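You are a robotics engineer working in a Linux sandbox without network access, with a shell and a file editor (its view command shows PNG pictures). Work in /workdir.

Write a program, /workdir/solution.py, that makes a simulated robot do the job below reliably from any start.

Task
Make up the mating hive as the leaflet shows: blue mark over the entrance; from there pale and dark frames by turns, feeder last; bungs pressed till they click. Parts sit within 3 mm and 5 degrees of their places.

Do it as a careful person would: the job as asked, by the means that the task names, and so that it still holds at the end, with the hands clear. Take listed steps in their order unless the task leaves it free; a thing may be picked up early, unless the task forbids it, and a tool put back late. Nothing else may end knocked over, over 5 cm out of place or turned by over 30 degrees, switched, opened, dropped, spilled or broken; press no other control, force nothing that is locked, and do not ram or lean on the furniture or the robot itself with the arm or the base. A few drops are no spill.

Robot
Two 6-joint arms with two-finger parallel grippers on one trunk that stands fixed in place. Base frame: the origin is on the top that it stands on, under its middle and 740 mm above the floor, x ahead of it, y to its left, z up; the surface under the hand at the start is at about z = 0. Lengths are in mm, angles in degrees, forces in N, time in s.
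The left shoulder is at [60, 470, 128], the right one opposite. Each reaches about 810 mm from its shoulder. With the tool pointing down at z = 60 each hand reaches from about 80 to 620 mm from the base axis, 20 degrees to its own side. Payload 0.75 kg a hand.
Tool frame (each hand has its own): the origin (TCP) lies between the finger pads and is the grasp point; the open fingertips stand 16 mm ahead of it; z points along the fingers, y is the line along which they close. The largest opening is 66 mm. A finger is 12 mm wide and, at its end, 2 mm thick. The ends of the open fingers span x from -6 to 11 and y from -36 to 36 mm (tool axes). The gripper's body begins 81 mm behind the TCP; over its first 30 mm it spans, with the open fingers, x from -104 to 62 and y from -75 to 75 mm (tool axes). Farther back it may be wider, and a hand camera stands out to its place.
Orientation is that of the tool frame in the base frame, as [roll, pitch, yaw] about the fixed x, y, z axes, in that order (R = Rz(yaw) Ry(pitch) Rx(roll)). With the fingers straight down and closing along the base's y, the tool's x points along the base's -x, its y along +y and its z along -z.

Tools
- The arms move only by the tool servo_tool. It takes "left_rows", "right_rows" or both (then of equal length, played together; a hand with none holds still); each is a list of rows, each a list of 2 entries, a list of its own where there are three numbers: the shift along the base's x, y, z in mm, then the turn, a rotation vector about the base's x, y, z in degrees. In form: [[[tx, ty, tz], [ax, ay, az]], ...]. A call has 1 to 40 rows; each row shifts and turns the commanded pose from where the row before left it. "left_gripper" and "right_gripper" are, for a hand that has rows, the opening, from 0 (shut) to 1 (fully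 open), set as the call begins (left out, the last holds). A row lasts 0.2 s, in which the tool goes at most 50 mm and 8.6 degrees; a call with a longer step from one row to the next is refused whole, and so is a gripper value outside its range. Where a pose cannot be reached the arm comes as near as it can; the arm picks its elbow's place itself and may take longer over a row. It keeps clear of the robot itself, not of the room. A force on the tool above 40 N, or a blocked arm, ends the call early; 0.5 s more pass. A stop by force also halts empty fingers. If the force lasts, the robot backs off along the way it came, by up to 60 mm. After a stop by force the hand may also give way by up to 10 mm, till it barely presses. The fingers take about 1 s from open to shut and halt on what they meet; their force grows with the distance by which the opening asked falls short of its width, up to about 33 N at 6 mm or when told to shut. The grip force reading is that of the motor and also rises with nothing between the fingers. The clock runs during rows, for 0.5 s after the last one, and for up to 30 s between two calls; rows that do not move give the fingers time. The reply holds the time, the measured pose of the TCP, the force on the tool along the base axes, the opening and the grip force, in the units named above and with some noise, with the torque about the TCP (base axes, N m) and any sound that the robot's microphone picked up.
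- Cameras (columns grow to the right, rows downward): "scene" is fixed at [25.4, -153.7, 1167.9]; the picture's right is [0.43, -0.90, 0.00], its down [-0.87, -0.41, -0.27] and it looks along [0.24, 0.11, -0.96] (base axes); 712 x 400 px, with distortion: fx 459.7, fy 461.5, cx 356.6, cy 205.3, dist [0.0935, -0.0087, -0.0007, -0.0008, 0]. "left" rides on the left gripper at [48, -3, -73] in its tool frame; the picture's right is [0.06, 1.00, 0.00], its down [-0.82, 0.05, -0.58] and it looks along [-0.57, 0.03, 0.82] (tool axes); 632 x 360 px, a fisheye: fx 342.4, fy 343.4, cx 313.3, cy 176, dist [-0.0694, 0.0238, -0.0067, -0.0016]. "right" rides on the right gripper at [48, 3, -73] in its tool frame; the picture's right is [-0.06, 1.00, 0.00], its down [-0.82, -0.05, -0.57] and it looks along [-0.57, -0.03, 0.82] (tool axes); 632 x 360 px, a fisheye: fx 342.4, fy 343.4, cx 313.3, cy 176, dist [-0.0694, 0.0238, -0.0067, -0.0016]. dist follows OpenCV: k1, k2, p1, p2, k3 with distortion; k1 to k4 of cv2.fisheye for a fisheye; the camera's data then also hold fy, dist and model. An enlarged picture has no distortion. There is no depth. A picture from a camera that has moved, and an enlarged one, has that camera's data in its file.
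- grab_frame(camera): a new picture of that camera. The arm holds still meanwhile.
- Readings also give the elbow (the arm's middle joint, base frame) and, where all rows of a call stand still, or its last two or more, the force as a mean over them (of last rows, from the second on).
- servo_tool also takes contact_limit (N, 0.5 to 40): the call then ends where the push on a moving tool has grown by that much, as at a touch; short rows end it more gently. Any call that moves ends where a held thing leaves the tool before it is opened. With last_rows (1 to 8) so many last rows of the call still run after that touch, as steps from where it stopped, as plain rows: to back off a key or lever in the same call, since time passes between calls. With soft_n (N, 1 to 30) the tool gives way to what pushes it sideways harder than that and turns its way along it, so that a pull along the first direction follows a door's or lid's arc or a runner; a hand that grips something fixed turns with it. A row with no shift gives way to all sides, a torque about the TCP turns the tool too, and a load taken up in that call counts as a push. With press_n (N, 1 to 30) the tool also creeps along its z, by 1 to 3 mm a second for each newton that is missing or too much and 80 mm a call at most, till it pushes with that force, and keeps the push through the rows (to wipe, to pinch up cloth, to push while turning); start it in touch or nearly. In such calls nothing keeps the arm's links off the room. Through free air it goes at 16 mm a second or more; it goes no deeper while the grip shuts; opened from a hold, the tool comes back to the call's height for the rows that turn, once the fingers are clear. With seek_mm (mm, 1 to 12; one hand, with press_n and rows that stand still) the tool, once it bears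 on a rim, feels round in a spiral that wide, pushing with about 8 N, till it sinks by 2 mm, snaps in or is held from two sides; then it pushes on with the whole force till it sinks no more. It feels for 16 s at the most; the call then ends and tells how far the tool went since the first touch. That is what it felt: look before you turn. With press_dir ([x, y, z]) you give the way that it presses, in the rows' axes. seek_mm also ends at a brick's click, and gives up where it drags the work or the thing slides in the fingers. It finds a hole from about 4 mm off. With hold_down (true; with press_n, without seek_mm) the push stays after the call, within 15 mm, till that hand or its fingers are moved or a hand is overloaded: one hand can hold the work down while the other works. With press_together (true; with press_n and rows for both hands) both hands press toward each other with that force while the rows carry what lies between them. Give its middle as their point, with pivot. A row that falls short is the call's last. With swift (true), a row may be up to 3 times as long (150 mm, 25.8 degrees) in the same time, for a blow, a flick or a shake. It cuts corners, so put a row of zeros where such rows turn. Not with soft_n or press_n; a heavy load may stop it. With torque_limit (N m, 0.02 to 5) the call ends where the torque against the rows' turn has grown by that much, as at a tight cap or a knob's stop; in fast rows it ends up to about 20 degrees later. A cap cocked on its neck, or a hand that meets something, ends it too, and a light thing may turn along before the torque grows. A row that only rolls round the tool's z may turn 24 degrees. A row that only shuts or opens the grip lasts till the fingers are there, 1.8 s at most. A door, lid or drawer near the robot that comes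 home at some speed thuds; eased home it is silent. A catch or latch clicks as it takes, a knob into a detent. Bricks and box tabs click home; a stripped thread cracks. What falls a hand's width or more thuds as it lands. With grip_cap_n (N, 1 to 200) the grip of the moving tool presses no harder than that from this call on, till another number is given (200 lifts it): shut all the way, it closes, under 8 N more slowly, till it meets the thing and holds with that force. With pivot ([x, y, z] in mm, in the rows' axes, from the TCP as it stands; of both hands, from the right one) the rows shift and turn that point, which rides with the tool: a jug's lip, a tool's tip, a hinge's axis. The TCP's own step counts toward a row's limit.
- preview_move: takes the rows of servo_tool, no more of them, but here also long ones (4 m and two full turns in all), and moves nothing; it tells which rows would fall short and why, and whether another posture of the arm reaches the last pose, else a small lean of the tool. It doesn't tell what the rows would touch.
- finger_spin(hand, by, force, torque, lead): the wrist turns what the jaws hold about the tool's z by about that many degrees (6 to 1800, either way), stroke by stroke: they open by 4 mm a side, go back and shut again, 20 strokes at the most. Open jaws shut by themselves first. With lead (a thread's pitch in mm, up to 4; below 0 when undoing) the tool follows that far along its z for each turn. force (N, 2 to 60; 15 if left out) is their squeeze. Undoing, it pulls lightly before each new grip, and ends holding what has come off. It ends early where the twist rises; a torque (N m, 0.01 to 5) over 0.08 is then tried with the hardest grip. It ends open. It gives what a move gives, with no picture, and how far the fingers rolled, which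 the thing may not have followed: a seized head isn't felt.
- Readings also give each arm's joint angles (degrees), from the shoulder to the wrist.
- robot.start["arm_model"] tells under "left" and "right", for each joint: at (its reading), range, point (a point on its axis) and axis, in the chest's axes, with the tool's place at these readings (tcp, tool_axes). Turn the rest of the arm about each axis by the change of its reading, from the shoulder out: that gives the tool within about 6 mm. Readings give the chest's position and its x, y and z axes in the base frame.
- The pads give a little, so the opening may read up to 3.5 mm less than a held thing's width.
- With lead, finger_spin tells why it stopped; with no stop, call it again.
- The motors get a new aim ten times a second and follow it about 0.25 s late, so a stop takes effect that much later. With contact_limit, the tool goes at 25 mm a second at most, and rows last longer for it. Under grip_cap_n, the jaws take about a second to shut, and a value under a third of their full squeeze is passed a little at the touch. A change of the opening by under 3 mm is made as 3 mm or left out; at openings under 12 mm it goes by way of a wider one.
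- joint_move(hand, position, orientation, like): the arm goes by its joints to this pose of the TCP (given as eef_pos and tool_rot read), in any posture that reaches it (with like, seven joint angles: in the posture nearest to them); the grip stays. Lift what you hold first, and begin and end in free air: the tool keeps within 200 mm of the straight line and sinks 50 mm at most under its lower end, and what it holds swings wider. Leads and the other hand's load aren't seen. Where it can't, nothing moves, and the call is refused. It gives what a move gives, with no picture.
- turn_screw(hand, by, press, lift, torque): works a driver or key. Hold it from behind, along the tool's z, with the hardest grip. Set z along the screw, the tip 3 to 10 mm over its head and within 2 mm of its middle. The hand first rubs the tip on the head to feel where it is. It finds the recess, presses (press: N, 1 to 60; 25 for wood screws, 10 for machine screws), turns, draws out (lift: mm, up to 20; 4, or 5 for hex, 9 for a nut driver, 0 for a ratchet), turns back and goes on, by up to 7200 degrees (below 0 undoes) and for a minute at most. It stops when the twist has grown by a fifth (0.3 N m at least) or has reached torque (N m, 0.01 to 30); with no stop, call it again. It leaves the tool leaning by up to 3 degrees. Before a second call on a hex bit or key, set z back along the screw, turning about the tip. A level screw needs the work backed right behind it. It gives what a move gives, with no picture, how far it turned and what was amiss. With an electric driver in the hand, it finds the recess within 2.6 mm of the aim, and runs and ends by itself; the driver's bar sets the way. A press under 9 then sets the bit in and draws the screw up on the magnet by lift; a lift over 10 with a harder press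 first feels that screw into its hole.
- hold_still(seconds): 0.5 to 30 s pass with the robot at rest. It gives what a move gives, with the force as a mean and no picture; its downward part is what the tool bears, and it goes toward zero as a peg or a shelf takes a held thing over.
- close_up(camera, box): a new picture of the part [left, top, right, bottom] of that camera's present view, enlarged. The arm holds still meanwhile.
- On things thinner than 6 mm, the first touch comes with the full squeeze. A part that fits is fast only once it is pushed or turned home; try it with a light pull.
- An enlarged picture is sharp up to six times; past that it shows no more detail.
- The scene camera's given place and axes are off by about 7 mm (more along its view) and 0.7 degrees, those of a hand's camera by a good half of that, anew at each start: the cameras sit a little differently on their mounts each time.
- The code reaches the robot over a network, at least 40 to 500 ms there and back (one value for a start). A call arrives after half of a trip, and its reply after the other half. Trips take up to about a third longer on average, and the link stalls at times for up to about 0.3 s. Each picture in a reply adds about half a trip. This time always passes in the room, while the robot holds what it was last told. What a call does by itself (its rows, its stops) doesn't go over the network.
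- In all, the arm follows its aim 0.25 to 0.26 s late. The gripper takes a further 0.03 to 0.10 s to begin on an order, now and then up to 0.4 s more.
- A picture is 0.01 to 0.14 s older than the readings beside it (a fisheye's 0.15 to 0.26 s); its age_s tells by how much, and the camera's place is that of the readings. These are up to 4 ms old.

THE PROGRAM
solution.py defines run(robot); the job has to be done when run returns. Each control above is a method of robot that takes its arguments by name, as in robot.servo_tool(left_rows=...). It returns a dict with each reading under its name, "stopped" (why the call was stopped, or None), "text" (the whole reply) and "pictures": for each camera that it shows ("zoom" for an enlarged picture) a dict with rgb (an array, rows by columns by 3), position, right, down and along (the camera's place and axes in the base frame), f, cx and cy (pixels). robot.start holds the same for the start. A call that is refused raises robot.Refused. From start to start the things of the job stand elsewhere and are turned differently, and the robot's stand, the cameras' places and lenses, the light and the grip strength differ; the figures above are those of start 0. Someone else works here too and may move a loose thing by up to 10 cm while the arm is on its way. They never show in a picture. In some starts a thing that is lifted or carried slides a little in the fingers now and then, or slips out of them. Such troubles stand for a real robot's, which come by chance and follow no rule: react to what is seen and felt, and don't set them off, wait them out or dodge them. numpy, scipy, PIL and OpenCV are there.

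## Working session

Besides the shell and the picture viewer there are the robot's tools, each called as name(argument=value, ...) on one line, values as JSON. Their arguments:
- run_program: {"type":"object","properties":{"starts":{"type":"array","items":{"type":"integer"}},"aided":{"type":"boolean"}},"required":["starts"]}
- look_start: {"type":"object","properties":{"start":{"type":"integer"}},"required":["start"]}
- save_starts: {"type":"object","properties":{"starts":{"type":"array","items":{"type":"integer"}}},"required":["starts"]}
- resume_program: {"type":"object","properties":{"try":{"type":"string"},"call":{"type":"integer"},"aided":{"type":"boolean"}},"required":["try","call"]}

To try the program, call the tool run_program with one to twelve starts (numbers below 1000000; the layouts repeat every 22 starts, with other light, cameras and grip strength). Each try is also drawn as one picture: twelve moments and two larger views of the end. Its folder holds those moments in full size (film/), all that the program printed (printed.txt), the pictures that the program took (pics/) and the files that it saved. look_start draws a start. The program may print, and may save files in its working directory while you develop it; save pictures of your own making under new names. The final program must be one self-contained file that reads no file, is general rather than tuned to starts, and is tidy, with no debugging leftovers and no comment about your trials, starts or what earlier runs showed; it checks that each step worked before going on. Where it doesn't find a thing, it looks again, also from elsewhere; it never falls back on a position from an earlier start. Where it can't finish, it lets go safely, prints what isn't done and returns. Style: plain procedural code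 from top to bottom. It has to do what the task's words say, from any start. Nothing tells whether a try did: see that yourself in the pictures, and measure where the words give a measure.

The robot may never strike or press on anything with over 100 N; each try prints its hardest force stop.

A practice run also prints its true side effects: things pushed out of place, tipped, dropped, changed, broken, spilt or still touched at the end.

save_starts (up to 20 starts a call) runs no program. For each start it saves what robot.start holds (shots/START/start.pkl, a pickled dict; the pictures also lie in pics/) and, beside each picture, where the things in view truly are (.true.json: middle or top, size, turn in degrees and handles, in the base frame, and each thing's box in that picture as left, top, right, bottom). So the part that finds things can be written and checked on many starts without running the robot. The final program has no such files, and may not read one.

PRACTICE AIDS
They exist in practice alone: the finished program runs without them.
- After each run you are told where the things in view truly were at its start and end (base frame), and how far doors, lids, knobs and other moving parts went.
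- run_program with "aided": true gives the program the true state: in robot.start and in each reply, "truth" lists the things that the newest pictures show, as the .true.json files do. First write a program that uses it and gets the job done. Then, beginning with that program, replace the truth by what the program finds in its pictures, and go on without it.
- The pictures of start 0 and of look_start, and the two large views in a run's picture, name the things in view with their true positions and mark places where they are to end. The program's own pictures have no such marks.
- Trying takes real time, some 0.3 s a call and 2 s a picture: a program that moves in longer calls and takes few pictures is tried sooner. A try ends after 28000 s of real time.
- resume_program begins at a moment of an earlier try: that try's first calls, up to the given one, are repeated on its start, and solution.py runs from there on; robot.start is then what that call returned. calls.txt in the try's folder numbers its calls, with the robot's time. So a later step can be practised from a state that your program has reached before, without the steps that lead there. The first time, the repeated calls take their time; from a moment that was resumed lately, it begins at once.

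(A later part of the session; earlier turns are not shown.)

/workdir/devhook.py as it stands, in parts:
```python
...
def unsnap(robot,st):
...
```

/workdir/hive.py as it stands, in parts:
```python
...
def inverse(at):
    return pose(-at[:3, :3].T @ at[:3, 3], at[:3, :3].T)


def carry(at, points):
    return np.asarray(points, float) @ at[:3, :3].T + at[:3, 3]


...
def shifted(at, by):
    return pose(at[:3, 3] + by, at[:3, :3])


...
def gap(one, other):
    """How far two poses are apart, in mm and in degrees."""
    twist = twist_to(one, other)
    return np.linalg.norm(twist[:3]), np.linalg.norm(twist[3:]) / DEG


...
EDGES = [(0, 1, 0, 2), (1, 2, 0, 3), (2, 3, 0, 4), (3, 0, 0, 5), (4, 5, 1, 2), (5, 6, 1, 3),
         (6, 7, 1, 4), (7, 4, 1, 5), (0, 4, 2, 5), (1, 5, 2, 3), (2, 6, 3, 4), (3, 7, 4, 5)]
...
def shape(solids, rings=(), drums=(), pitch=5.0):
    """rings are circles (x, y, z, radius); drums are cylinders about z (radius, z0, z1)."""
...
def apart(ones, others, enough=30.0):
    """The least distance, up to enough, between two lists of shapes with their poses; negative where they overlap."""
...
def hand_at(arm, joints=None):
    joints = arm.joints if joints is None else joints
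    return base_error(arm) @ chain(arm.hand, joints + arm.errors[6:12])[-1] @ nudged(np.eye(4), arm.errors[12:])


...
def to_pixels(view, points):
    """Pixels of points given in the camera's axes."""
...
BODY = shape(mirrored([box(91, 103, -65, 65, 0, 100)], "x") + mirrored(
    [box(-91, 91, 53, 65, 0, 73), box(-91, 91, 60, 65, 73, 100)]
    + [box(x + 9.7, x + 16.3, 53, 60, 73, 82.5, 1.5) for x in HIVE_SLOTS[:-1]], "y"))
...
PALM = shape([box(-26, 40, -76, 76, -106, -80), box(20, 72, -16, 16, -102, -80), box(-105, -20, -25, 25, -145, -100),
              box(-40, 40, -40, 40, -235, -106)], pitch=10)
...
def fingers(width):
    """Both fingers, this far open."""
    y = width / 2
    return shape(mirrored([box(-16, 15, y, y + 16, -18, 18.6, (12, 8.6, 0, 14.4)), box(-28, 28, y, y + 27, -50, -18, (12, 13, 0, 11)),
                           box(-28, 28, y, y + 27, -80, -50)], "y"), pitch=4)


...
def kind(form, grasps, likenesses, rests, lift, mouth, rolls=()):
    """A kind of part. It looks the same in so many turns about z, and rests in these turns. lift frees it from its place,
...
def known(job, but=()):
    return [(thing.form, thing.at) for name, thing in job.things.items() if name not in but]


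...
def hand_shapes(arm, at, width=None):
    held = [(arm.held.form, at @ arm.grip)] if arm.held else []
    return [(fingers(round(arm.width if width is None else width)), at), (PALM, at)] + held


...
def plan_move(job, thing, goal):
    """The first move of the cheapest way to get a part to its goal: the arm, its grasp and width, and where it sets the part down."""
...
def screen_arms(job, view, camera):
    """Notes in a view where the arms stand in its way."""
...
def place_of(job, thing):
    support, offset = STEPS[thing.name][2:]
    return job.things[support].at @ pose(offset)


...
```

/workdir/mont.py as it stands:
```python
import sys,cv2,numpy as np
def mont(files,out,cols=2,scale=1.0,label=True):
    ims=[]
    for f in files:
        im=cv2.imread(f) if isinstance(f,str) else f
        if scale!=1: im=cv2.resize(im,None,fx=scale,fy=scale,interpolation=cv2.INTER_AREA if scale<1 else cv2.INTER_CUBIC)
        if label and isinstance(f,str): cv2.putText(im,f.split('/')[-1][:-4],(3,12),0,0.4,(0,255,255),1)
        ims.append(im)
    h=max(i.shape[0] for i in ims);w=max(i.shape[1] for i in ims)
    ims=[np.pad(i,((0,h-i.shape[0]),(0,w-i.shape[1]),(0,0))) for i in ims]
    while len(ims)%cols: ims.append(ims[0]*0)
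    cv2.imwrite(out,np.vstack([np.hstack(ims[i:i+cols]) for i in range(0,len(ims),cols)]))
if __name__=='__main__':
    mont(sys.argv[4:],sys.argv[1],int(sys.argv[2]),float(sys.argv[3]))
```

run_program(starts=[0,4])

```text
start 0: the program ran to its end; ended at 765 s after 545 calls; force stops 1, the hardest at 46 N; side effects: none; picture: runs/021_start0/film.png
truly, at the start (base frame, mm): entrance block middle [212.0, 174.0, 15.0], turned -18.0 degrees; hive body middle [405.0, 125.0, 59.0], turned -90.0 degrees; pale wax frame middle [417.0, -225.0, 56.0], turned -90.0 degrees; dark comb frame middle [249.0, -225.0, 56.0], turned -90.0 degrees; pale wax frame middle [291.0, -225.0, 56.0], turned -90.0 degrees; dark comb frame middle [333.0, -225.0, 56.0], turned -90.0 degrees; pale wax frame middle [501.0, -225.0, 56.0], turned -90.0 degrees; dark comb frame middle [459.0, -225.0, 56.0], turned -90.0 degrees; frame feeder middle [375.0, -225.0, 56.0], turned -90.0 degrees; hive inner cover middle [408.0, 344.0, 27.0], turned -111.0 degrees; hive roof middle [398.0, -426.0, 32.0], turned 111.0 degrees; feed bung middle [131.0, 269.0, 11.0], turned 16.0 degrees; queen cell bung middle [143.0, 369.0, 11.0], turned 163.0 degrees; hive floor middle [374.0, -50.0, 28.0], turned -90.0 degrees; hive work board middle [375.0, -50.0, 40.0], turned -90.0 degrees; hive leaflet middle [671.0, 31.0, 133.0], turned -92.0 degrees
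truly, at the end (base frame, mm): entrance block middle [294.0, -52.0, 28.0], turned 90.0 degrees; hive body middle [390.0, -50.0, 86.0], turned -90.0 degrees; pale wax frame middle [417.0, -225.0, 56.0], turned -90.0 degrees; dark comb frame middle [339.0, -51.0, 91.0], turned 90.0 degrees; pale wax frame middle [311.0, -51.0, 91.0], turned -90.0 degrees; dark comb frame middle [390.0, -51.0, 91.0], turned 90.0 degrees; pale wax frame middle [501.0, -225.0, 56.0], turned -90.0 degrees; dark comb frame middle [442.0, -51.0, 91.0], turned -90.0 degrees; frame feeder middle [469.0, -51.0, 91.0], turned -89.0 degrees; hive inner cover middle [408.0, 344.0, 27.0], turned -111.0 degrees; hive roof middle [398.0, -426.0, 32.0], turned 111.0 degrees; feed bung middle [131.0, 269.0, 11.0], turned 16.0 degrees; queen cell bung middle [143.0, 369.0, 11.0], turned 163.0 degrees
Not done: pale frame 1, pale frame 2, pale frame 3, inner cover, yellow bung, red bung, roof (no hand can bring the pale frame 1 to its place).
calls 545 secs 898 entrance block: the left arm was stopped: stopped in row 6 (left hand): the force on t; entrance block x4; pale frame 1: no hand can bring the pale frame 1 to its place; pale frame 1: no hand can bring the pale frame 1 to its place; pale frame 1: no hand can bring the pale frame 1 to its place; pale frame 1: no hand can bring the pale frame 1 to its place; pale frame 1: no hand can bring the pale frame 1 to its place; pale frame 1: no hand can bring the pale frame 1 to its place; pale frame 1: no hand can bring the pale frame 1 to its place; pale frame 1: no hand can bring the pale frame 1 to

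start 4: the program did not end by itself; ended at 1463 s after 907 calls; force stops 1, the hardest at 45 N; side effects: none; picture: runs/021_start4/film.png
truly, at the start (base frame, mm): entrance block middle [250.0, 125.0, 16.0], turned -90.0 degrees; hive body middle [405.0, 125.0, 59.0], turned -90.0 degrees; pale wax frame middle [417.0, -225.0, 56.0], turned -90.0 degrees; dark comb frame middle [249.0, -225.0, 56.0], turned -90.0 degrees; pale wax frame middle [291.0, -225.0, 56.0], turned -90.0 degrees; dark comb frame middle [333.0, -225.0, 56.0], turned -90.0 degrees; pale wax frame middle [501.0, -225.0, 56.0], turned -90.0 degrees; dark comb frame middle [459.0, -225.0, 56.0], turned -90.0 degrees; frame feeder middle [375.0, -225.0, 56.0], turned -90.0 degrees; hive inner cover middle [408.0, 336.0, 27.0], turned -56.0 degrees; hive roof middle [362.0, -434.0, 32.0], turned 108.0 degrees; feed bung middle [228.0, 382.0, 20.0], turned 142.0 degrees; queen cell bung middle [200.0, 281.0, 11.0], turned -95.0 degrees; hive floor middle [374.0, -50.0, 28.0], turned -90.0 degrees; hive work board middle [375.0, -50.0, 40.0], turned -90.0 degrees; hive leaflet middle [667.0, -17.0, 133.0], turned -87.0 degrees
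truly, at the end (base frame, mm): entrance block middle [293.0, -50.0, 28.0], turned 90.0 degrees; hive body middle [390.0, -50.0, 86.0], turned -90.0 degrees; hive roof middle [389.0, -52.0, 167.0], turned -90.0 degrees
WATCHDOG: real time is up
```

```bash
cd /workdir && head -75 runs/021_start0/log.txt | cut -c1-230
```

```text
[  19 c15] board True [385.7 -45.5] 0.7
[  19 c15]   look2 s:1233/0.58
[  19 c15] rack dpdfpdp
[  23 c15]   locate3 s roof inf True plain 0.71 247/0.84 mid[ 414.1 -422.    30.8] up[ 0.01 -0.01  1.  ] yaw22 
[  24 c15]   locate4 s inner cover inf True plain 0.69 467/0.84 mid[414.5 351.1  27.3] up[0.01 0.01 1.  ] yaw-20 
[  25 c15]   locate5 s body inf True plain 0.54 609/0.62 mid[413.  130.4  59.4] up[0. 0. 1.] yaw1 mark
[  28 c15]   locate6 s entrance block inf True plain 0.68 122/0.85 mid[219.5 179.4   7.4] up[ 0.03 -0.02  1.  ] yaw75 
[  28 c15]   locate7 s yellow bung inf True plain 0.79 59/0.89 mid[147.4 370.5  10.7] up[0.01 0.02 1.  ] yaw-0 
[  29 c15]   locate8 s red bung inf True plain 0.70 59/0.78 mid[136.9 270.3  10. ] up[-0.01 -0.02  1.  ] yaw0 
[  42 c17]   look9 l:679/0.64 d6.8/2.8 | floor 476/0.62 at[384.7 -46.2   9.1] d[-0.3 -0.6  0.1][-0.  -0.1  0.2]
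[  47 c19]   look10 l:500/0.53 d12.0/1.2 | floor 308/0.54 at[385.4 -46.9   9.2] d[ 0.7 -0.7  0.1][-0.1 -0.  -0.4]
[  55 c22]   look11 l:445/0.63 d18.9/1.6 | floor 302/0.61 at[384.6 -45.3   9.3] d[-0.8  1.5  0.1][0.  0.  0.3]
[  65 c25]   look12 l:562/0.63 d2.7/0.5 | floor 439/0.61 at[384.7 -45.5   9.4] d[ 0.1 -0.1  0.1][-0. -0. -0.]
[  70 c27]   look13 l:496/0.59 d0.9/0.2 | floor 293/0.60 at[384.7 -45.8   9.5] d[-0.  -0.3  0.1][-0.   0.   0.1]
[  79 c30]   look14 r:635/0.63 d12.2/4.7 | floor 430/0.64 at[384.8 -45.2   9.5] d[0.2 0.6 0. ][ 0.  -0.  -0.1]
[  84 c32]   look15 r:500/0.67 d7.3/1.7 | floor 370/0.63 at[384.9 -45.2   9.6] d[ 0.1 -0.1  0.1][ 0. -0. -0.]
[  94 c35]   look16 r:475/0.61 d2.7/0.4 | floor 306/0.54 at[384.4 -45.    9.6] d[-0.5  0.2 -0. ][0. 0. 0.]
[ 103 c38]   look17 r:572/0.63 d1.2/0.4 | floor 376/0.57 at[384.9 -44.7   9.6] d[0.5 0.3 0. ][ 0.  0. -0.]
[ 112 c41]   look18 r:567/0.61 d1.6/0.1 | floor 425/0.60 at[384.9 -45.4   9.7] d[-0.  -0.7  0.1][ 0.  -0.   0.1]
[ 115 c42] CHECKPOINT entrance block call 42
[ 116 c42] PLAN19 entrance block left  w 12 tip [-0. 25.  4.] lean 2>0@-20 camunder goal [304.4 -46.4  21.6]
[ 123 c45]   look20 l:90/0.71 d1.6/0.3
[ 124 c45]   locate21 l entrance block 25 True plain 0.80 100/0.89 mid[218.8 176.6  15.4] up[ 0.03 -0.13  0.99] yaw73 d[-0.6 -2.8  8. ] 
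[ 124 c45] PLAN22 entrance block left  w 12 tip [0. 1. 4.] lean 3>10@-89 camtop goal [304.4 -46.4  21.6]
[ 126 c47]   look23 l:93/0.64 d1.7/0.2
[ 127 c47]   locate24 l entrance block 25 True plain 0.64 117/0.87 mid[220.8 175.3  17.1] up[ 0.01 -0.03  1.  ] yaw73 d[ 2.  -1.3  1.7] 
[ 132 c51]    width 10.8 of 12
[ 150 c57]   look25 l:84/0.74 d1.0/0.2 r:528/0.60 d1.1/0.1 | entrance block 152/0.70 at[304.3 -49.3  42.1] d[ 1.3 -2.3 -1.7][ 6.1 -0.8 -0.1]
[ 167 c63]    lower [ 0.4 -0.3  8. ] [-0.6 -0.4 -0.1] F [0.8, -1.6, 13.9] w 10.8
[ 172 c66]   look26 l:83/0.77 d0.7/0.1 r:546/0.64 d0.4/0.1 | entrance block 161/0.76 at[304.1 -46.5  42.5] d[-0.1  0.5 -1.1][-0.5  0.2  0.1]
[ 184 c73]    lower [-0.1 -0.1  4.8] [-0.1 -0.5 -0.1] F [1.0, -3.6, 8.9] w 10.8
[ 188 c76]   look27 l:81/0.80 d0.4/0.1 r:552/0.61 d0.4/0.0 | entrance block 167/0.77 at[303.1 -45.2  41.7] d[-0.3 -0.2  0.4][-0.1  0.  -0.3]
[ 200 c81]    lower [ 0.4 -0.7  7.2] [-0.2 -0.3 -0.1] F [-1.1, 1.7, 15.2] w 10.8
[ 206 c84]   look28 l:75/0.78 d0.3/0.0 r:548/0.58 d0.1/0.0 | entrance block 152/0.73 at[305.3 -45.5  43.4] d[0.3 1.7 0.2][ 9.1 -0.7 -0.4]
[ 222 c89]    unsettled [-0.5 -1.   6.5] 0.8
[ 225 c90]    STOPPED stopped in row 6 (left hand): the force on the tool passed its limit at 46 N (the readings are from after the stop); the commanded pose is now the measured one | t: 194.4 left_eef_pos: [296.9, -38.5, 65.1] le
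[ 225 c90] MISHAP the left arm was stopped: stopped in row 6 (left hand): the force on the tool passed its limit at 46 N (the readings are from after the stop); the commanded pose is now the measured one @ ['advance', 'put', 'lowe
[ 231 c92] PLAN29 entrance block left held w 10.8 tip [-140.   -7.  -37.] lean 24>24@-153 camtop REST [165.7 -48.2   0. ]
[ 247 c98]   look30 l:82/0.71 d0.2/0.1 r:238/0.66 d0.5/0.1 | entrance block 173/0.74 at[164.  -47.7  23. ] d[-0.5  0.3  0.7][2.1 1.7 0.5]
[ 262 c107]    lower [1.  0.7 1. ] [-0.1  0.4  0.2] F [0.0, -5.2, 6.8] w 10.8
[ 269 c112]   look31 l:185/0.72 d0.8/0.0 r:291/0.72 d0.2/0.1 | entrance block 226/0.83 at[166.7 -46.8   0.7] d[ 0.2  0.8 -0.4][ 1.5  0.4 -0. ]
[ 269 c112] PLAN32 entrance block right  w 12 tip [0. 0. 3.] lean 2>0@-20 camtop goal [304.4 -46.4  21.6]
[ 273 c113]    OFF left [ 0.4  0.7 -3.2 -1.5  3.4  0.8] left joints allow a turn about the tool's z of: [140.0, -200.0] chest position: [-0.0, -0.1, 127.9] chest axes: [[1.0, 0.0, 0.0], [0.0, 1.0, 0.0], [0.0, 0.0, 1.0]] stops so f
[ 277 c115]   look33 r:231/0.60 d1.4/0.1
[ 278 c115]   locate34 r entrance block 25 True plain 0.66 79/0.91 mid[166.8 -47.1   8.3] up[-0.01  0.    1.  ] yaw120 d[ 0.  -0.1  0.6] 
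[ 297 c127]   look35 r:167/0.67 d0.7/0.0 l:447/0.61 d2.0/0.2 | entrance block 150/0.70 at[304.7 -46.4  43.4] d[ 0.2  1.  -0.5][ 0.3 -0.3  0. ]
[ 309 c132]    lower [0.4 0.3 1. ] [ 0.1 -0.3  0.2] F [0.2, 1.6, 3.5] w 10.8
[ 316 c137]   look36 r:338/0.71 d0.2/0.0 l:626/0.64 d0.3/0.0 | entrance block 268/0.76 at[304.4 -45.7  22.7] d[-0.5  0.4  0. ][ 0.3 -0.3 -0.1]
[ 316 c137] DONE entrance block 4 [0.  0.7 1.1] [ 0.3 -0.6  0.1]
[ 316 c137] CHECKPOINT body call 137
[ 316 c137] PLAN37 body left  w 5 tip [ 3. 63. 81.] lean 15>15@1 camtop goal [400.9 -45.1  36.3]
[ 323 c140]   look38 l:148/0.71 d0.6/0.2
[ 324 c140]   locate39 l body 25 True plain 0.36 316/0.53 mid[413.1 130.3  59.4] up[0. 0. 1.] yaw-180 d[ 0.  -0.2  0.1] mark
[ 330 c145]    width 4.6 of 5
[ 339 c148]    OFF left [ 0.4  2.5 -3.1  0.1  1.9 -1.1]  left joints allow a turn about the tool's z of: [50.0, -290.0] chest position: [-0.0, -0.1, 127.9] chest axes: [[1.0, 0.0, 0.0], [0.0, 1.0, 0.0], [0.0, 0.0, 1.0]] stops so f
[ 344 c151]   look40 l:265/0.54 d0.1/0.1 r:816/0.65 d0.8/0.0 | body 733/0.60 at[405.8 -41.8  49.5] d[ 0.3  1.3 -0. ][ 0.8 -0.7  0. ]
[ 355 c156]    lower [-0.5  1.   0.2] [-0.5 -0.6  0. ] F [0.0, -0.6, 5.8] w 4.6
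[ 363 c161]   look41 l:450/0.62 d0.6/0.1 r:798/0.65 d0.3/0.0 | body 845/0.64 at[400.5 -44.8  35.9] d[-0.9  0.3 -1.2][0.5 0.6 0. ]
[ 363 c161] DONE body 1 [-0.4  0.4 -0.3] [ 0. -0.  0.]
[ 363 c161] CHECKPOINT feeder call 161
[ 363 c161] PLAN42 feeder right  w 31.6 tip [ 3. -0. 75.] lean 35>35@1 camtop goal [478.4 -43.7  48.1]
[ 372 c164]   look43 r:206/0.64 d0.6/0.1
[ 373 c164]   locate44 r feeder 25 True plain 0.39 154/0.63 mid[ 388.1 -219.9   54. ] up[-0.02  0.03  1.  ] yaw1 d[ 0.2  0.7 -1. ] 
[ 380 c169]    width 31.1 of 31.6
[ 394 c174]   look45 r:413/0.68 d0.7/0.3 l:582/0.51 d1.4/0.2 | feeder 216/0.49 at[477.6 -49.1 144.5] d[-1.2 -4.4  3. ][-3.2 -0.5 -1.4]
[ 404 c179]   look46 r:340/0.73 d0.3/0.1 l:497/0.56 d0.2/0.1 | feeder 176/0.54 at[478.2 -44.5  79.8] d[-0.3  1.   0. ][0.6 0.3 0.2]
[ 418 c187]    lower [-0.2 -0.1  2. ] [-0.7 -0.8  1. ] F [0.2, 0.8, 6.4] w 31.0
[ 426 c192]   look47 r:568/0.60 d0.9/0.1 l:558/0.60 d0.3/0.0 | feeder 280/0.55 at[477.7 -43.7  47.7] d[-1.8  0.9 -2.4][1.2 2.1 0.5]
[ 426 c192] DONE feeder 1 [-0.8 -0.  -0.3] [0.6 1.3 1.4]
[ 426 c192] CHECKPOINT dark frame 1 call 192
[ 426 c192] PLAN48 dark frame 1 right  w 31.6 tip [-1. -0. 74.] lean 15>15@1 camtop goal [348.4 -45.5  47.8]
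[ 435 c196]   look49 r:418/0.58 d0.5/0.1
[ 436 c196]   locate50 r dark frame 1 25 True plain 0.46 129/0.55 mid[ 260.3 -221.6   55.4] up[-0.04  0.02  1.  ] yaw1 d[-1.5  0.4  0.4] 
[ 462 c205]   look51 r:537/0.62 d0.4/0.2 l:786/0.58 d0.2/0.1 | dark frame 1 309/0.53 at[344.5 -42.9 144.8] d[-3.4  0.9 -0.8][ 0.6  2.5 -0.2]
[ 470 c209]   look52 r:425/0.63 d0.7/0.1 l:693/0.59 d0.3/0.0 | dark frame 1 261/0.57 at[347.3 -44.   77.9] d[-0.6  1.5  0. ][1.  0.1 0.1]
```

```bash
cd /workdir && grep -vE "look[0-9]+ .:[0-9]+/[0-9.]+ d[0-9./]+$" runs/021_start0/log.txt | sed -n '/CHECKPOINT pale frame 1/,$p' | head -30 | cut -c1-200; echo; grep -E "PLAN|DONE|MISHAP|STOP|SOUND|lower|push|REFUSED|OFF" runs/021_start4/log.txt | cut -c1-190 | head -90
```

```text
[ 622 c292] CHECKPOINT pale frame 1 call 292
[ 622 c292] PLAN66 pale frame 1 right  w 31.6 tip [-0. -0. 74.] lean 0>0@-7 camunder goal [322.4 -45.8  47.8]
[ 632 c296]   locate68 r pale frame 1 25 True plain 0.25 157/0.62 mid[ 303.5 -221.6   54.8] up[ 0.01 -0.02  1.  ] yaw0 d[-0.3 -0.  -0.2] 
[ 650 c305]   look69 r:454/0.61 d0.3/0.1 l:702/0.62 d0.5/0.1 | pale frame 1 323/0.55 at[322.8 -44.3 145.4] d[0.3 1.3 0.8][ 0.6  0.1 -0. ]
[ 656 c308]   look70 r:415/0.62 d0.3/0.0 l:613/0.62 d0.0/0.0 | pale frame 1 216/0.49 at[323.  -45.4  76.4] d[-0.1  0.2 -0.6][ 0.1  0.1 -0. ]
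[ 673 c318]    lower [-1.3 -1.   0.2] [0.1 0.  0. ] F [0.0, 0.3, 1.9] w 30.8
[ 680 c323]   look71 r:496/0.63 d0.3/0.0 l:684/0.65 d0.1/0.0 | pale frame 1 193/0.64 at[319.4 -47.1  47.3] d[-1.7 -0.4 -0.7][-0.2  1.2  0. ]
[ 680 c323] PLAN72 pale frame 1 right  w 31.6 tip [ 0.  0. 74.] lean 4>5@1 camunder goal [322.4 -45.8  47.8]
[ 683 c325]   locate74 r pale frame 1 25 False plain 0.02 151/0.17 mid[305.4 -37.4 178. ] up[ 0.01 -0.03  1.  ] yaw161 d[-14.8   9.6  88.2] 
[ 684 c325]   locate75 r pale frame 1 150 False plain 0.07 102/0.10 mid[ 352.  -169.    50.5] up[ 0.03 -0.01  1.  ] yaw125 d[  31.8 -122.   -39.2] 
[ 699 c336]   look76 s:1404/0.69
[ 703 c336]   locate77 s pale frame 1 inf False plain 0.17 207/0.43 mid[498.9 -98.2 179.8] up[-0.04 -0.02  1.  ] yaw-2 d[178.7 -51.2  90. ] 
[ 715 c338]   locate79 l pale frame 1 inf False plain 0.10 113/0.45 mid[ 513.  -219.1   55.4] up[ 0.01 -0.01  1.  ] yaw-1 d[ 192.8 -172.1  -34.4] 
[ 720 c339]    OFF left [ 0.8  1.7 -3.  -1.3  1.4  0.7] left joints allow a turn about the tool's z of: [100.0, -250.0] chest position: [-0.0, -0.1, 127.9] chest axes: [[1.0, 0.0, 0.0], [0.0, 1.0, 0.0
[ 724 c340]   locate81 l pale frame 1 inf False plain 0.06 206/0.20 mid[278.4  82.3  18.7] up[-1.   -0.06  0.02] yaw110 d[-41.8 129.3 -71.1] 
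[ 731 c342]   locate83 l pale frame 1 inf False plain 0.06 135/0.20 mid[ 237.  -408.8   20. ] up[-0.99 -0.01 -0.17] yaw-176 d[ -83.2 -361.9  -69.8] 
[ 746 c345]   locate85 r pale frame 1 inf False plain 0.18 138/0.40 mid[296.4 312.5  51.7] up[ 0.04 -0.06  1.  ] yaw159 d[-23.8 359.5 -38. ] 
[ 755 c347]   locate87 r pale frame 1 inf False plain 0.09 102/0.67 mid[ 513.  -219.3   55.7] up[ 0.04 -0.02  1.  ] yaw-1 d[ 192.7 -172.4  -34. ] 
[ 766 c349]   locate89 r pale frame 1 inf False plain 0.09 134/0.22 mid[280.  225.1  21.1] up[-0.98  0.14 -0.17] yaw137 d[-40.2 272.  -68.7] 
[ 777 c352]   locate91 l pale frame 1 inf False plain 0.17 119/0.22 mid[448.4 205.5  17. ] up[-1.   -0.   -0.04] yaw-4 d[128.2 252.4 -72.7] 
[ 783 c354]   locate93 l pale frame 1 inf False plain 0.14 188/0.25 mid[ 265.  -308.2   51.7] up[-0.18  0.11  0.98] yaw13 d[ -55.3 -261.2  -38.1] 
[ 791 c356]   locate95 l pale frame 1 inf False plain 0.06 108/0.47 mid[ 511.6 -220.7   55.4] up[ 0.03 -0.01  1.  ] yaw-1 d[ 191.4 -173.7  -34.3] 
[ 799 c358]   locate97 l pale frame 1 inf False plain 0.13 179/0.30 mid[ 250.1 -405.3   19. ] up[-1.    0.04 -0.06] yaw-30 d[ -70.1 -358.3  -70.8] 
[ 809 c361]   locate99 r pale frame 1 inf False plain 0.19 56/0.51 mid[545.2 168.1   8.1] up[-1.   -0.03 -0.07] yaw-70 d[225.  215.1 -81.7] 
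[ 818 c363]   locate101 r pale frame 1 inf False plain 0.10 188/0.17 mid[356.8 208.6  18.8] up[-0.99  0.1  -0.04] yaw113 d[ 36.6 255.5 -70.9] 
[ 827 c365]   locate103 r pale frame 1 inf False plain 0.15 187/0.29 mid[484.9 185.6  19.1] up[-1.    0.04  0.04] yaw42 d[164.7 232.6 -70.7] 
[ 836 c367]   locate105 r pale frame 1 inf False plain 0.17 158/0.33 mid[479.9 173.1  20.7] up[-1.    0.03  0.05] yaw33 d[159.6 220.1 -69.1] 
[ 845 c377]   look106 s:1394/0.69
[ 850 c377]   locate107 s pale frame 1 inf False plain 0.22 198/0.31 mid[244.2 337.6  16.7] up[-0.99 -0.08  0.06] yaw127 d[-76.  384.5 -73. ] 
[ 861 c388]   look108 s:1404/0.69

[ 108 c39] PLAN19 entrance block left  w 12 tip [ 0. 25.  3.] lean 6>0@-29 camunder goal [282.6 -46.3  21.5]
[ 137 c51]    STOPPED stopped in row 4 (left hand): the force on the tool passed its limit at 45 N (the readings are from after the stop); the commanded pose is now the measured one | t: 140
[ 137 c51] MISHAP the left arm was stopped: stopped in row 4 (left hand): the force on the tool passed its limit at 45 N (the readings are from after the stop); the commanded pose is now the
[ 141 c54] PLAN22 entrance block left  w 12 tip [ -0. -25.   4.] lean 5>0@-29 camtop goal [282.6 -46.3  21.5]
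[ 176 c71]    OFF left [ 0.3  4.6 -1.1 -0.4  1.   1.1]  left joints allow a turn about the tool's z of: [200.0, -140.0] chest position: [-0.0, 0.0, 128.1] chest axes: [[1.0, 0.0, 0.0], [0.0,
[ 187 c73]    OFF left [-0.3  2.7 -3.6  0.7  3.5 -0.4] ] left joints allow a turn about the tool's z of: [330.0, -20.0] chest position: [-0.0, 0.0, 128.1] chest axes: [[1.0, 0.0, 0.0], [0.0,
[ 208 c85]    lower [-0.1  0.2 -0.1] [ 0.  -0.  -0.2] F [1.6, -3.7, 11.0] w 11.2
[ 215 c90] PLAN27 entrance block right  w 12 tip [ 1. -0.  5.] lean 5>0@-29 camtop goal [282.6 -46.3  21.5]
[ 220 c91]    OFF left [-0.  -3.3  3.2  0.  -3.5  0.2]  left joints allow a turn about the tool's z of: [140.0, -200.0] chest position: [-0.0, 0.0, 128.1] chest axes: [[1.0, 0.0, 0.0], [0.0,
[ 224 c93] PLAN30 entrance block right  w 12 tip [ 0. -0.  4.] lean 3>0@-29 camtop goal [282.6 -46.3  21.5]
[ 227 c95] PLAN33 entrance block right  w 12 tip [-0. -0.  4.] lean 2>0@-29 camtop goal [282.6 -46.3  21.5]
[ 230 c97] PLAN36 entrance block right  w 12 tip [-0.  0.  3.] lean 1>0@-29 camtop goal [282.6 -46.3  21.5]
[ 235 c101] DONE entrance block 6 [-0.1 -0.  -0. ] [ 0.  -0.7 -0. ]
[ 235 c101] PLAN40 body left  w 5 tip [ 3. 62. 81.] lean 15>15@0 camtop goal [379.1 -45.4  36.2]
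[ 281 c126]    lower [-1.   1.2 -1. ] [-0.1 -0.3 -0.1] F [3.3, -6.5, 12.3] w 4.7
[ 289 c131] DONE body 1 [-0.6  0.2 -0.4] [ 0. -0. -0.]
[ 289 c131] PLAN45 feeder right  w 31.6 tip [ 3. -0. 75.] lean 35>35@0 camtop goal [456.5 -44.5  47.9]
[ 352 c163]    lower [1.3 1.1 2.1] [-0.5 -0.6  0.5] F [-1.5, 1.9, 8.3] w 31.0
[ 360 c168] DONE feeder 1 [ 1.1  1.1 -0.4] [0.6 1.3 0.8]
[ 360 c168] PLAN51 dark frame 1 right  w 31.6 tip [-1. -0. 74.] lean 15>15@0 camtop goal [326.5 -45.7  47.6]
[ 419 c194]    lower [ 0.1  0.2 -0.1] [ 0.1  0.  -0. ] F [1.7, 3.5, 10.1] w 31.0
[ 427 c199] DONE dark frame 1 1 [-3.4  1.4 -0.5] [ 1.2  2.7 -0.1]
[ 427 c199] PLAN57 dark frame 2 right  w 31.6 tip [-2.  0. 74.] lean 20>20@0 camtop goal [378.5 -45.2  47.7]
[ 486 c224]    lower [-1.1 -0.9  0.3] [-0.1  0.1 -0.3] F [2.0, 3.8, 3.1] w 31.0
[ 494 c229] DONE dark frame 2 1 [-1.2 -0.6 -0.2] [ 0.5  0.4 -0.2]
[ 494 c229] PLAN63 dark frame 3 right  w 31.6 tip [ 3. -0. 75.] lean 30>30@0 camtop goal [430.5 -44.8  47.8]
[ 551 c260]    lower [ 3.1  1.9 25. ] [ 0.8 -1.3 -0. ] F [-2.6, -3.3, 8.9] w 31.0
[ 577 c275]    lower [ 0.6 -0.9 -0.4] [ 0.1 -0.5  0.1] F [1.7, 3.8, 10.1] w 31.0
[ 585 c280] DONE dark frame 3 1 [ 1.  0. -0.] [ 0.5 -0.1  0.1]
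[ 585 c280] PLAN70 pale frame 1 right  w 31.6 tip [ 0.  0. 74.] lean 0>0@-5 camunder goal [300.5 -45.9  47.6]
[ 650 c316]    lower [ 0.7  0.1 -0.1] [ 0.3 -0.3 -0.1] F [-1.8, -2.4, 2.7] w 30.7
[ 657 c321] DONE pale frame 1 1 [-1.  -0.  -0.4] [-0.2  1.  -0.2]
[ 657 c321] PLAN76 pale frame 2 right  w 31.6 tip [-1.  0. 74.] lean 15>15@0 camtop goal [352.5 -45.5  47.7]
[ 721 c350]    lower [-0.7 -1.  -0.2] [ 0.1 -0.   0.3] F [4.2, 7.2, 12.4] w 30.7
[ 729 c355] DONE pale frame 2 1 [-1.9 -1.3 -0.5] [0.  1.  0.2]
[ 729 c355] PLAN82 pale frame 3 right  w 31.6 tip [ 2. -0. 74.] lean 25>25@0 camtop goal [404.5 -45.   47.8]
[ 778 c383]    lower [-0.1 -0.4 -0.5] [-0.2 -0.2  0.1] F [3.6, 5.0, 13.2] w 30.7
[ 785 c388] DONE pale frame 3 1 [-0.1 -0.7 -0.6] [-0.1 -0.2 -0.2]
[ 785 c388] PLAN88 inner cover left  w 8 tip [ 3. 61. 19.] lean 25>25@0 camtop goal [378.3 -45.2 128.7]
[ 834 c411]    lower [ 0.  -0.7  0.6] [ 0.  -0.3 -0.1] F [1.9, -3.7, 12.3] w 7.4
[ 841 c416] DONE inner cover 1 [ 0.3 -0.5  0.9] [ 0.1 -0.  -0. ]
[ 846 c446] PLAN93 yellow bung left  w 24 tip [-2.  0. 12.] lean 29>30@-29 camtop goal [338.6 -46.1 136.5]
[ 888 c462]    OFF left [-0.8  1.7 -3.   2.2  2.4 -2.3] ] left joints allow a turn about the tool's z of: [30.0, -310.0] chest position: [-0.0, 0.0, 128.1] chest axes: [[1.0, 0.0, 0.0], [0.0
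[ 919 c471]    lower [0.4 0.4 2.9] [-1.2  0.9  0.6] F [3.4, -7.7, 14.1] w 22.0
[ 928 c474]     push [  4 -10  16][ 0.1  0.1 -0.3] [ 3 -3 17][ 0.1  0.2 -0.6] [ 2 -2 16][-0.2  0.6 -1. ]
[ 958 c488]    SOUND snap
[ 960 c489]     push [0 2 9][-0.2  0.4 -0.5] [-1  2 13][-0.7  1.5 -1.3] [ 0 -4 21][-1.   1.6 -1.6] [-1  2 18][-1.2  1.1 -1.8] [ 4 -8 28][-1.2  0.7 -2.1]
[ 966 c491] DONE yellow bung 1 [-0.1  0.4  1.8] [-0.6  1.9  0.8]
[ 975 c547] PLAN98 red bung left  w 32 tip [ 0.  3. 13.] lean 39>40@-29 camtop goal [440.6 -45.2 136.8]
[1051 c575]    lower [ 0.4 -1.   3.9] [-0.4 -0.5  0.1] F [-0.7, -1.6, 10.6] w 30.4
[1060 c578]     push [ 1 -3 14][ 0.  -0.1 -0.3] [ 0  2 13][-0.1  0.  -0.4] [ 2 -3 17][-0.1  0.  -0.9]
[1090 c594]    SOUND snap
[1093 c595]     push [ 2 -3  7][-0.4  0.5 -2.3] [-3  6  8][-0.4  0.4 -2.9] [-3  5 13][-1.4  0.5 -3.5] [-2  2 16][-1.6  0.5 -3.6] [-3  5 20][-2.6  0.1 -4.5] [ 1 -4 26][-2.5  0.2 -4.6] [ 0  0 
[1097 c597] DONE red bung 1 [ 0.1 -0.   3. ] [-0.9 -0.9  0.3]
[1097 c597] PLAN103 roof right  w 19 tip [-3.  0. 29.] lean 20>20@1 camtop goal [378.5 -45.8 151.6]
[1101 c598]    OFF left [ 0.5 -1.9  2.2 -2.2 -3.1  2.4]  left joints allow a turn about the tool's z of: [140.0, -200.0] chest position: [-0.0, 0.0, 128.1] chest axes: [[1.0, 0.0, 0.0], [0.0
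[1156 c623]    lower [-0.4 -1.7 -5.3] [-0.5  0.4  0.1] F [0.3, -0.8, -0.6] w 19.5
[1166 c628] PLAN108 roof right  w 19 tip [-3. -0. 30.] lean 25>25@1 camtop goal [378.5 -45.8 151.6]
[1293 c693] PLAN148 roof right  w 19 tip [ 3. -0. 30.] lean 25>25@1 camtop goal [378.5 -45.8 151.6]
[1472 c785] MISHAP can't find the roof @ ['advance', 'seek']
[1635 c873] MISHAP can't find the roof @ ['advance', 'seek']
```

```bash
cd /workdir/runs/021_start0 && python3 ../../mont.py ../../v/a.png 3 0.8 ov021_0.jpg ov024_0.jpg ov025_0.jpg ov026_0.jpg ov027_0.jpg ov028_0.jpg && python3 - <<'EOF'
import cv2,numpy as np
ims=[cv2.resize(cv2.imread(f'ov0{n}_1.jpg')[170:470,150:480],None,fx=1.5,fy=1.5) for n in (25,27,28)]
a=cv2.imread('../../v/a.png'); b=np.hstack(ims); b=cv2.resize(b,(a.shape[1],int(b.shape[0]*a.shape[1]/b.shape[1])))
cv2.imwrite('../../v/a.png',np.vstack([a,b]))
EOF
sed -n '/CHECKPOINT entrance/,/DONE entrance/p' ../021_start4/log.txt | cut -c1-200
```

```text
[ 108 c39] CHECKPOINT entrance block call 39
[ 108 c39] PLAN19 entrance block left  w 12 tip [ 0. 25.  3.] lean 6>0@-29 camunder goal [282.6 -46.3  21.5]
[ 117 c43]   look20 l:188/0.69 d1.3/0.1
[ 118 c43]   locate21 l entrance block 25 True plain 0.64 126/0.88 mid[238.1 128.3  15.5] up[ 0.09 -0.02  1.  ] yaw1 d[-0.  -0.1 -0.3] 
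[ 137 c51]    STOPPED stopped in row 4 (left hand): the force on the tool passed its limit at 45 N (the readings are from after the stop); the commanded pose is now the measured one | t: 140.1 left_ee
[ 137 c51] MISHAP the left arm was stopped: stopped in row 4 (left hand): the force on the tool passed its limit at 45 N (the readings are from after the stop); the commanded pose is now the measured 
[ 141 c54] PLAN22 entrance block left  w 12 tip [ -0. -25.   4.] lean 5>0@-29 camtop goal [282.6 -46.3  21.5]
[ 145 c57]   look23 l:210/0.67 d0.3/0.1
[ 145 c57]   locate24 l entrance block 25 True plain 0.55 69/0.88 mid[237.8 127.   15.1] up[0.06 0.03 1.  ] yaw1 d[-0.3 -1.2 -0.4] 
[ 166 c68]    unsettled [ 1.9 -2.4  6.3] 1.1
[ 167 c69]    width 11.2 of 12
[ 176 c71]    OFF left [ 0.3  4.6 -1.1 -0.4  1.   1.1]  left joints allow a turn about the tool's z of: [200.0, -140.0] chest position: [-0.0, 0.0, 128.1] chest axes: [[1.0, 0.0, 0.0], [0.0, 1.0, 0.0]
[ 187 c73]    OFF left [-0.3  2.7 -3.6  0.7  3.5 -0.4] ] left joints allow a turn about the tool's z of: [330.0, -20.0] chest position: [-0.0, 0.0, 128.1] chest axes: [[1.0, 0.0, 0.0], [0.0, 1.0, 0.0]
[ 192 c76]   look25 l:149/0.78 d1.0/0.1 r:427/0.69 d1.3/0.3 | entrance block 163/0.78 at[284.4 -49.   62.8] d[ 0.1 -2.7  3.5][ 0.2  0.1 -0.2]
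[ 208 c85]    lower [-0.1  0.2 -0.1] [ 0.  -0.  -0.2] F [1.6, -3.7, 11.0] w 11.2
[ 215 c90]   look26 l:283/0.72 d0.4/0.1 r:458/0.70 d0.3/0.1 | entrance block 205/0.86 at[280.9 -46.5  21.8] d[-1.6 -0.5  0.4][-0.   5.   0.2]
[ 215 c90] PLAN27 entrance block right  w 12 tip [ 1. -0.  5.] lean 5>0@-29 camtop goal [282.6 -46.3  21.5]
[ 220 c91]    OFF left [-0.  -3.3  3.2  0.  -3.5  0.2]  left joints allow a turn about the tool's z of: [140.0, -200.0] chest position: [-0.0, 0.0, 128.1] chest axes: [[1.0, 0.0, 0.0], [0.0, 1.0, 0.0]
[ 224 c93]   look28 r:259/0.66 d0.8/0.2
[ 224 c93]   locate29 r entrance block 25 True plain 0.64 92/0.92 mid[283.1 -45.4  27.7] up[ 0.05 -0.01  1.  ] yaw0 d[ 1.6  1.1 -1. ] 
[ 224 c93] PLAN30 entrance block right  w 12 tip [ 0. -0.  4.] lean 3>0@-29 camtop goal [282.6 -46.3  21.5]
[ 226 c95]   look31 r:231/0.67 d0.4/0.0
[ 227 c95]   locate32 r entrance block 25 True plain 0.62 90/0.92 mid[282.8 -31.4  28. ] up[ 0.03 -0.03  1.  ] yaw0 d[-0.3 14.   0.3] 
[ 227 c95] PLAN33 entrance block right  w 12 tip [-0. -0.  4.] lean 2>0@-29 camtop goal [282.6 -46.3  21.5]
[ 229 c97]   look34 r:215/0.66 d0.4/0.0
[ 230 c97]   locate35 r entrance block 25 True plain 0.62 89/0.94 mid[282.5 -46.1  28.9] up[ 0.01 -0.02  1.  ] yaw0 d[ -0.3 -14.7   0.9] 
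[ 230 c97] PLAN36 entrance block right  w 12 tip [-0.  0.  3.] lean 1>0@-29 camtop goal [282.6 -46.3  21.5]
[ 232 c99]   look37 r:194/0.67 d0.9/0.0
[ 233 c99]   locate38 r entrance block 25 True plain 0.62 69/0.92 mid[282.5 -45.8  28.6] up[ 0.   -0.02  1.  ] yaw0 d[-0.   0.3 -0.3] 
[ 235 c101]   look39 r:265/0.74 d0.7/0.0 l:663/0.64 d1.8/0.1 | entrance block 208/0.80 at[282.5 -46.3  21.5] d[-0.  -0.4 -0.1][ 1.3 -0.6  0. ]
[ 235 c101] DONE entrance block 6 [-0.1 -0.  -0. ] [ 0.  -0.7 -0. ]
```

View /workdir/v/a.png

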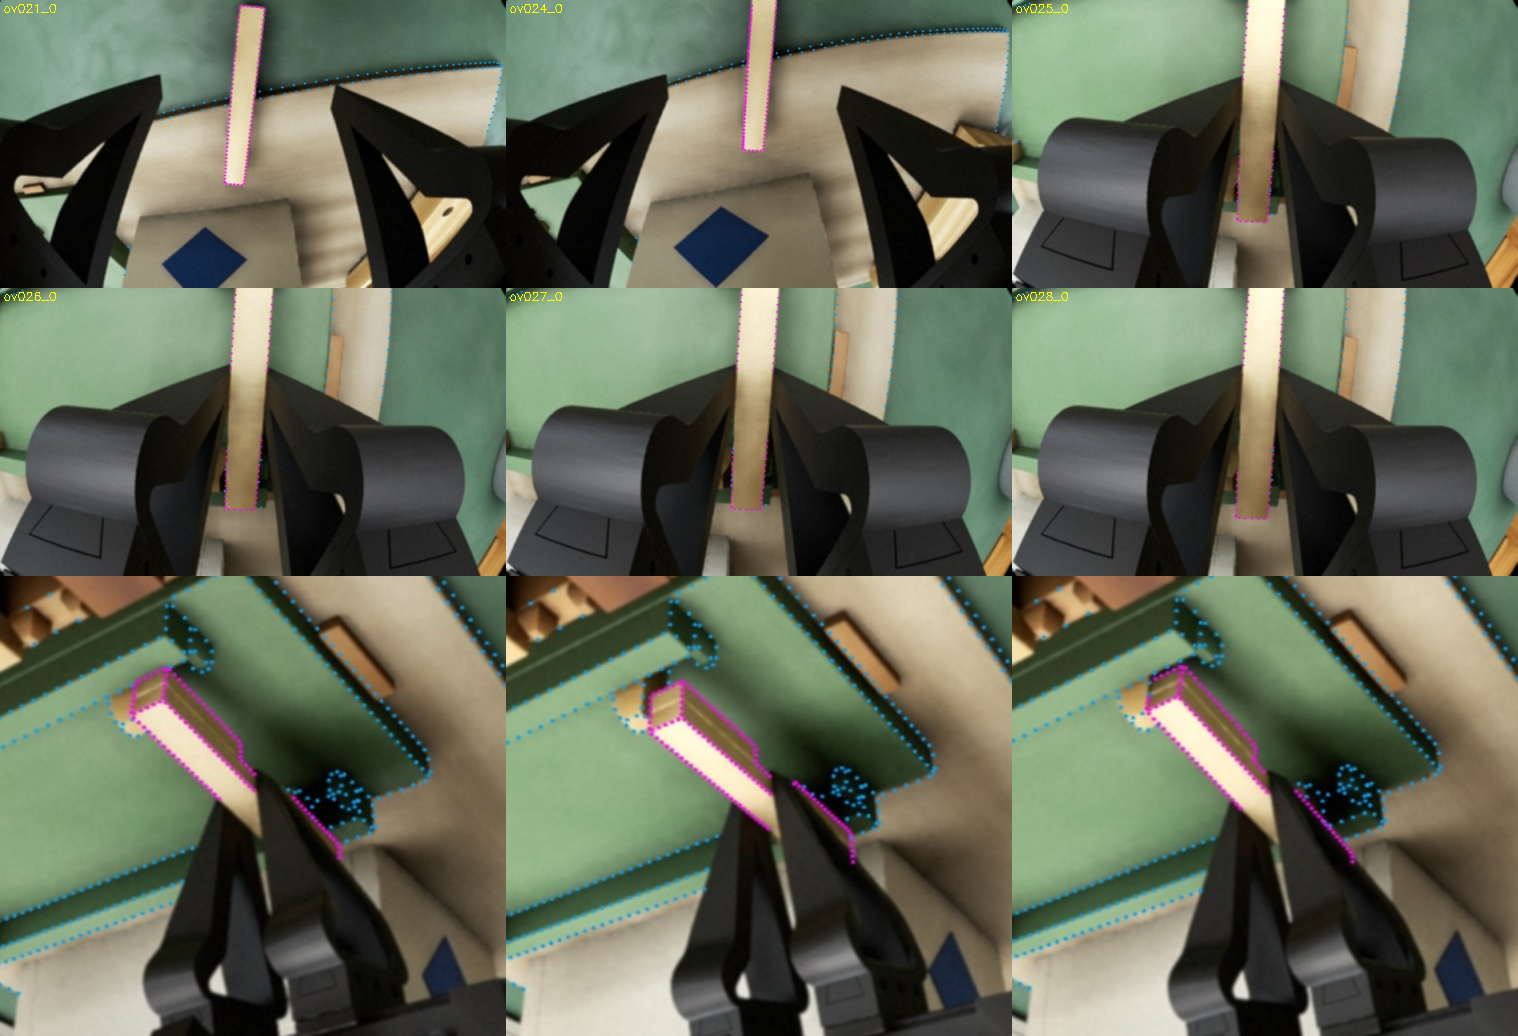

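```bash
cd /workdir && cat > rep.py <<'EOF'
# offline replay of saved states (practice only)
import pickle,dev,json,glob,builtins
import hive
from hive import *
exec(open('/workdir/devhook.py').read(),vars(hive)); from hive import snap,unsnap,overlay
def load(run,n):
    d=glob.glob(f'/workdir/runs/{run}*')[0]; st=pickle.load(open(f'{d}/st{n:03d}.pkl','rb'))
    class R:
        def preview_move(s,**k): return {'text':''}
    job=unsnap(R(),st); views=[]
    for v in st['views']:
        f=glob.glob(f"{d}/pics/{v['call']:03d}_*.png")[0] if v['arm'] else f"{d}/mosaic{v['call']}.png"
        rgb=cv2.GaussianBlur(cv2.imread(f)[...,::-1].astype(np.float32),(0,0),.7)
        v=dict(v,rgb=rgb,gx=cv2.Scharr(rgb,cv2.CV_32F,1,0,scale=1/32),gy=cv2.Scharr(rgb,cv2.CV_32F,0,1,scale=1/32),arm=v['arm'] and job.arms[v['arm']])
        views.append(screen_arms(job,v,hand_at(v['arm'],v['joints'])@v['arm'].mount if v['arm'] else job.scene_camera))
    return job,views,({**job.parts,**job.things}.get(st.get('thing'))),st
def wire(im,view,camera,form,at,col):
    for solid in form['corners'].reshape(-1,8,3):
        for a,b,_,_ in EDGES:
            p=carry(inverse(camera)@at,np.linspace(solid[a],solid[b],8))
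            if p[:,2].min()>10: cv2.polylines(im,[np.round(to_pixels(view,p)*8).astype(np.int32)],False,col,1,cv2.LINE_AA,3)
def bgr(view,gamma=1): return (255*(np.clip(view['rgb'],0,255)/255)**gamma).astype(np.uint8)[...,::-1].copy()
EOF
cat > t28.py <<'EOF'
from rep import *
for run,n in (('021_start0',25),('021_start0',27),('021_start0',28)):
    job,views,thing,st=load(run,n); arm=job.arms['left']; goal=place_of(job,thing); goal=min(goal@thing.kind.likenesses,key=lambda a:gap(a,thing.at)[1])
    for proud in (20,8,4.8,0):
        at=shifted(goal@inverse(arm.grip),(0,0,proud)); print(n,proud,[round(apart([s],known(job,but=[thing.name])),1) for s in hand_shapes(arm,at)[:2]],end=' | ')
    print()
job,views,thing,st=load('021_start4',22); arm=job.arms['left']
for n in (19,22):
    job,views,thing,st=load('021_start4',n); m=plan_move(job,thing,st['goal']); at=thing.at@m.grasp
    print(n,[[round(apart([s],[(BODY,job.things['body'].at)]),1) for s in ((fingers(24),shifted(at,(0,0,h))),(PALM,shifted(at,(0,0,h))))] for h in (0,6)],at[:3,3],at[:3,1])
ims=[]
for run,n in (('021_start4',25),('021_start0',30),('021_start0',31),('021_start0',35),('021_start0',36),('021_start0',47)):
    job,views,thing,st=load(run,n); v=views[1]; arm=views[0]['arm']; cam=hand_at(v['arm'])@v['arm'].mount; im=bgr(v,.55)
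    for (form,at),col in zip(hand_shapes(arm,hand_at(arm))[:2],((0,255,255),(0,0,255))): wire(im,v,cam,form,at,col)
    ims.append(cv2.resize(im,(500,500)))
cv2.imwrite('v/a.png',np.vstack([np.hstack(ims[:3]),np.hstack(ims[3:])]))
EOF
timeout 200 python3 t28.py
```

```text
Traceback (most recent call last):
  File "/workdir/t28.py", line 3, in <module>
    job,views,thing,st=load(run,n); arm=job.arms['left']; goal=place_of(job,thing); goal=min(goal@thing.kind.likenesses,key=lambda a:gap(a,thing.at)[1])
                       ~~~~^^^^^^^
  File "/workdir/rep.py", line 12, in load
    f=glob.glob(f"{d}/pics/{v['call']:03d}_*.png")[0] if v['arm'] else f"{d}/mosaic{v['call']}.png"
      ~~~~~~~~~~~~~~~~~~~~~~~~~~~~~~~~~~~~~~~~~~~~^^^
IndexError: list index out of range
```

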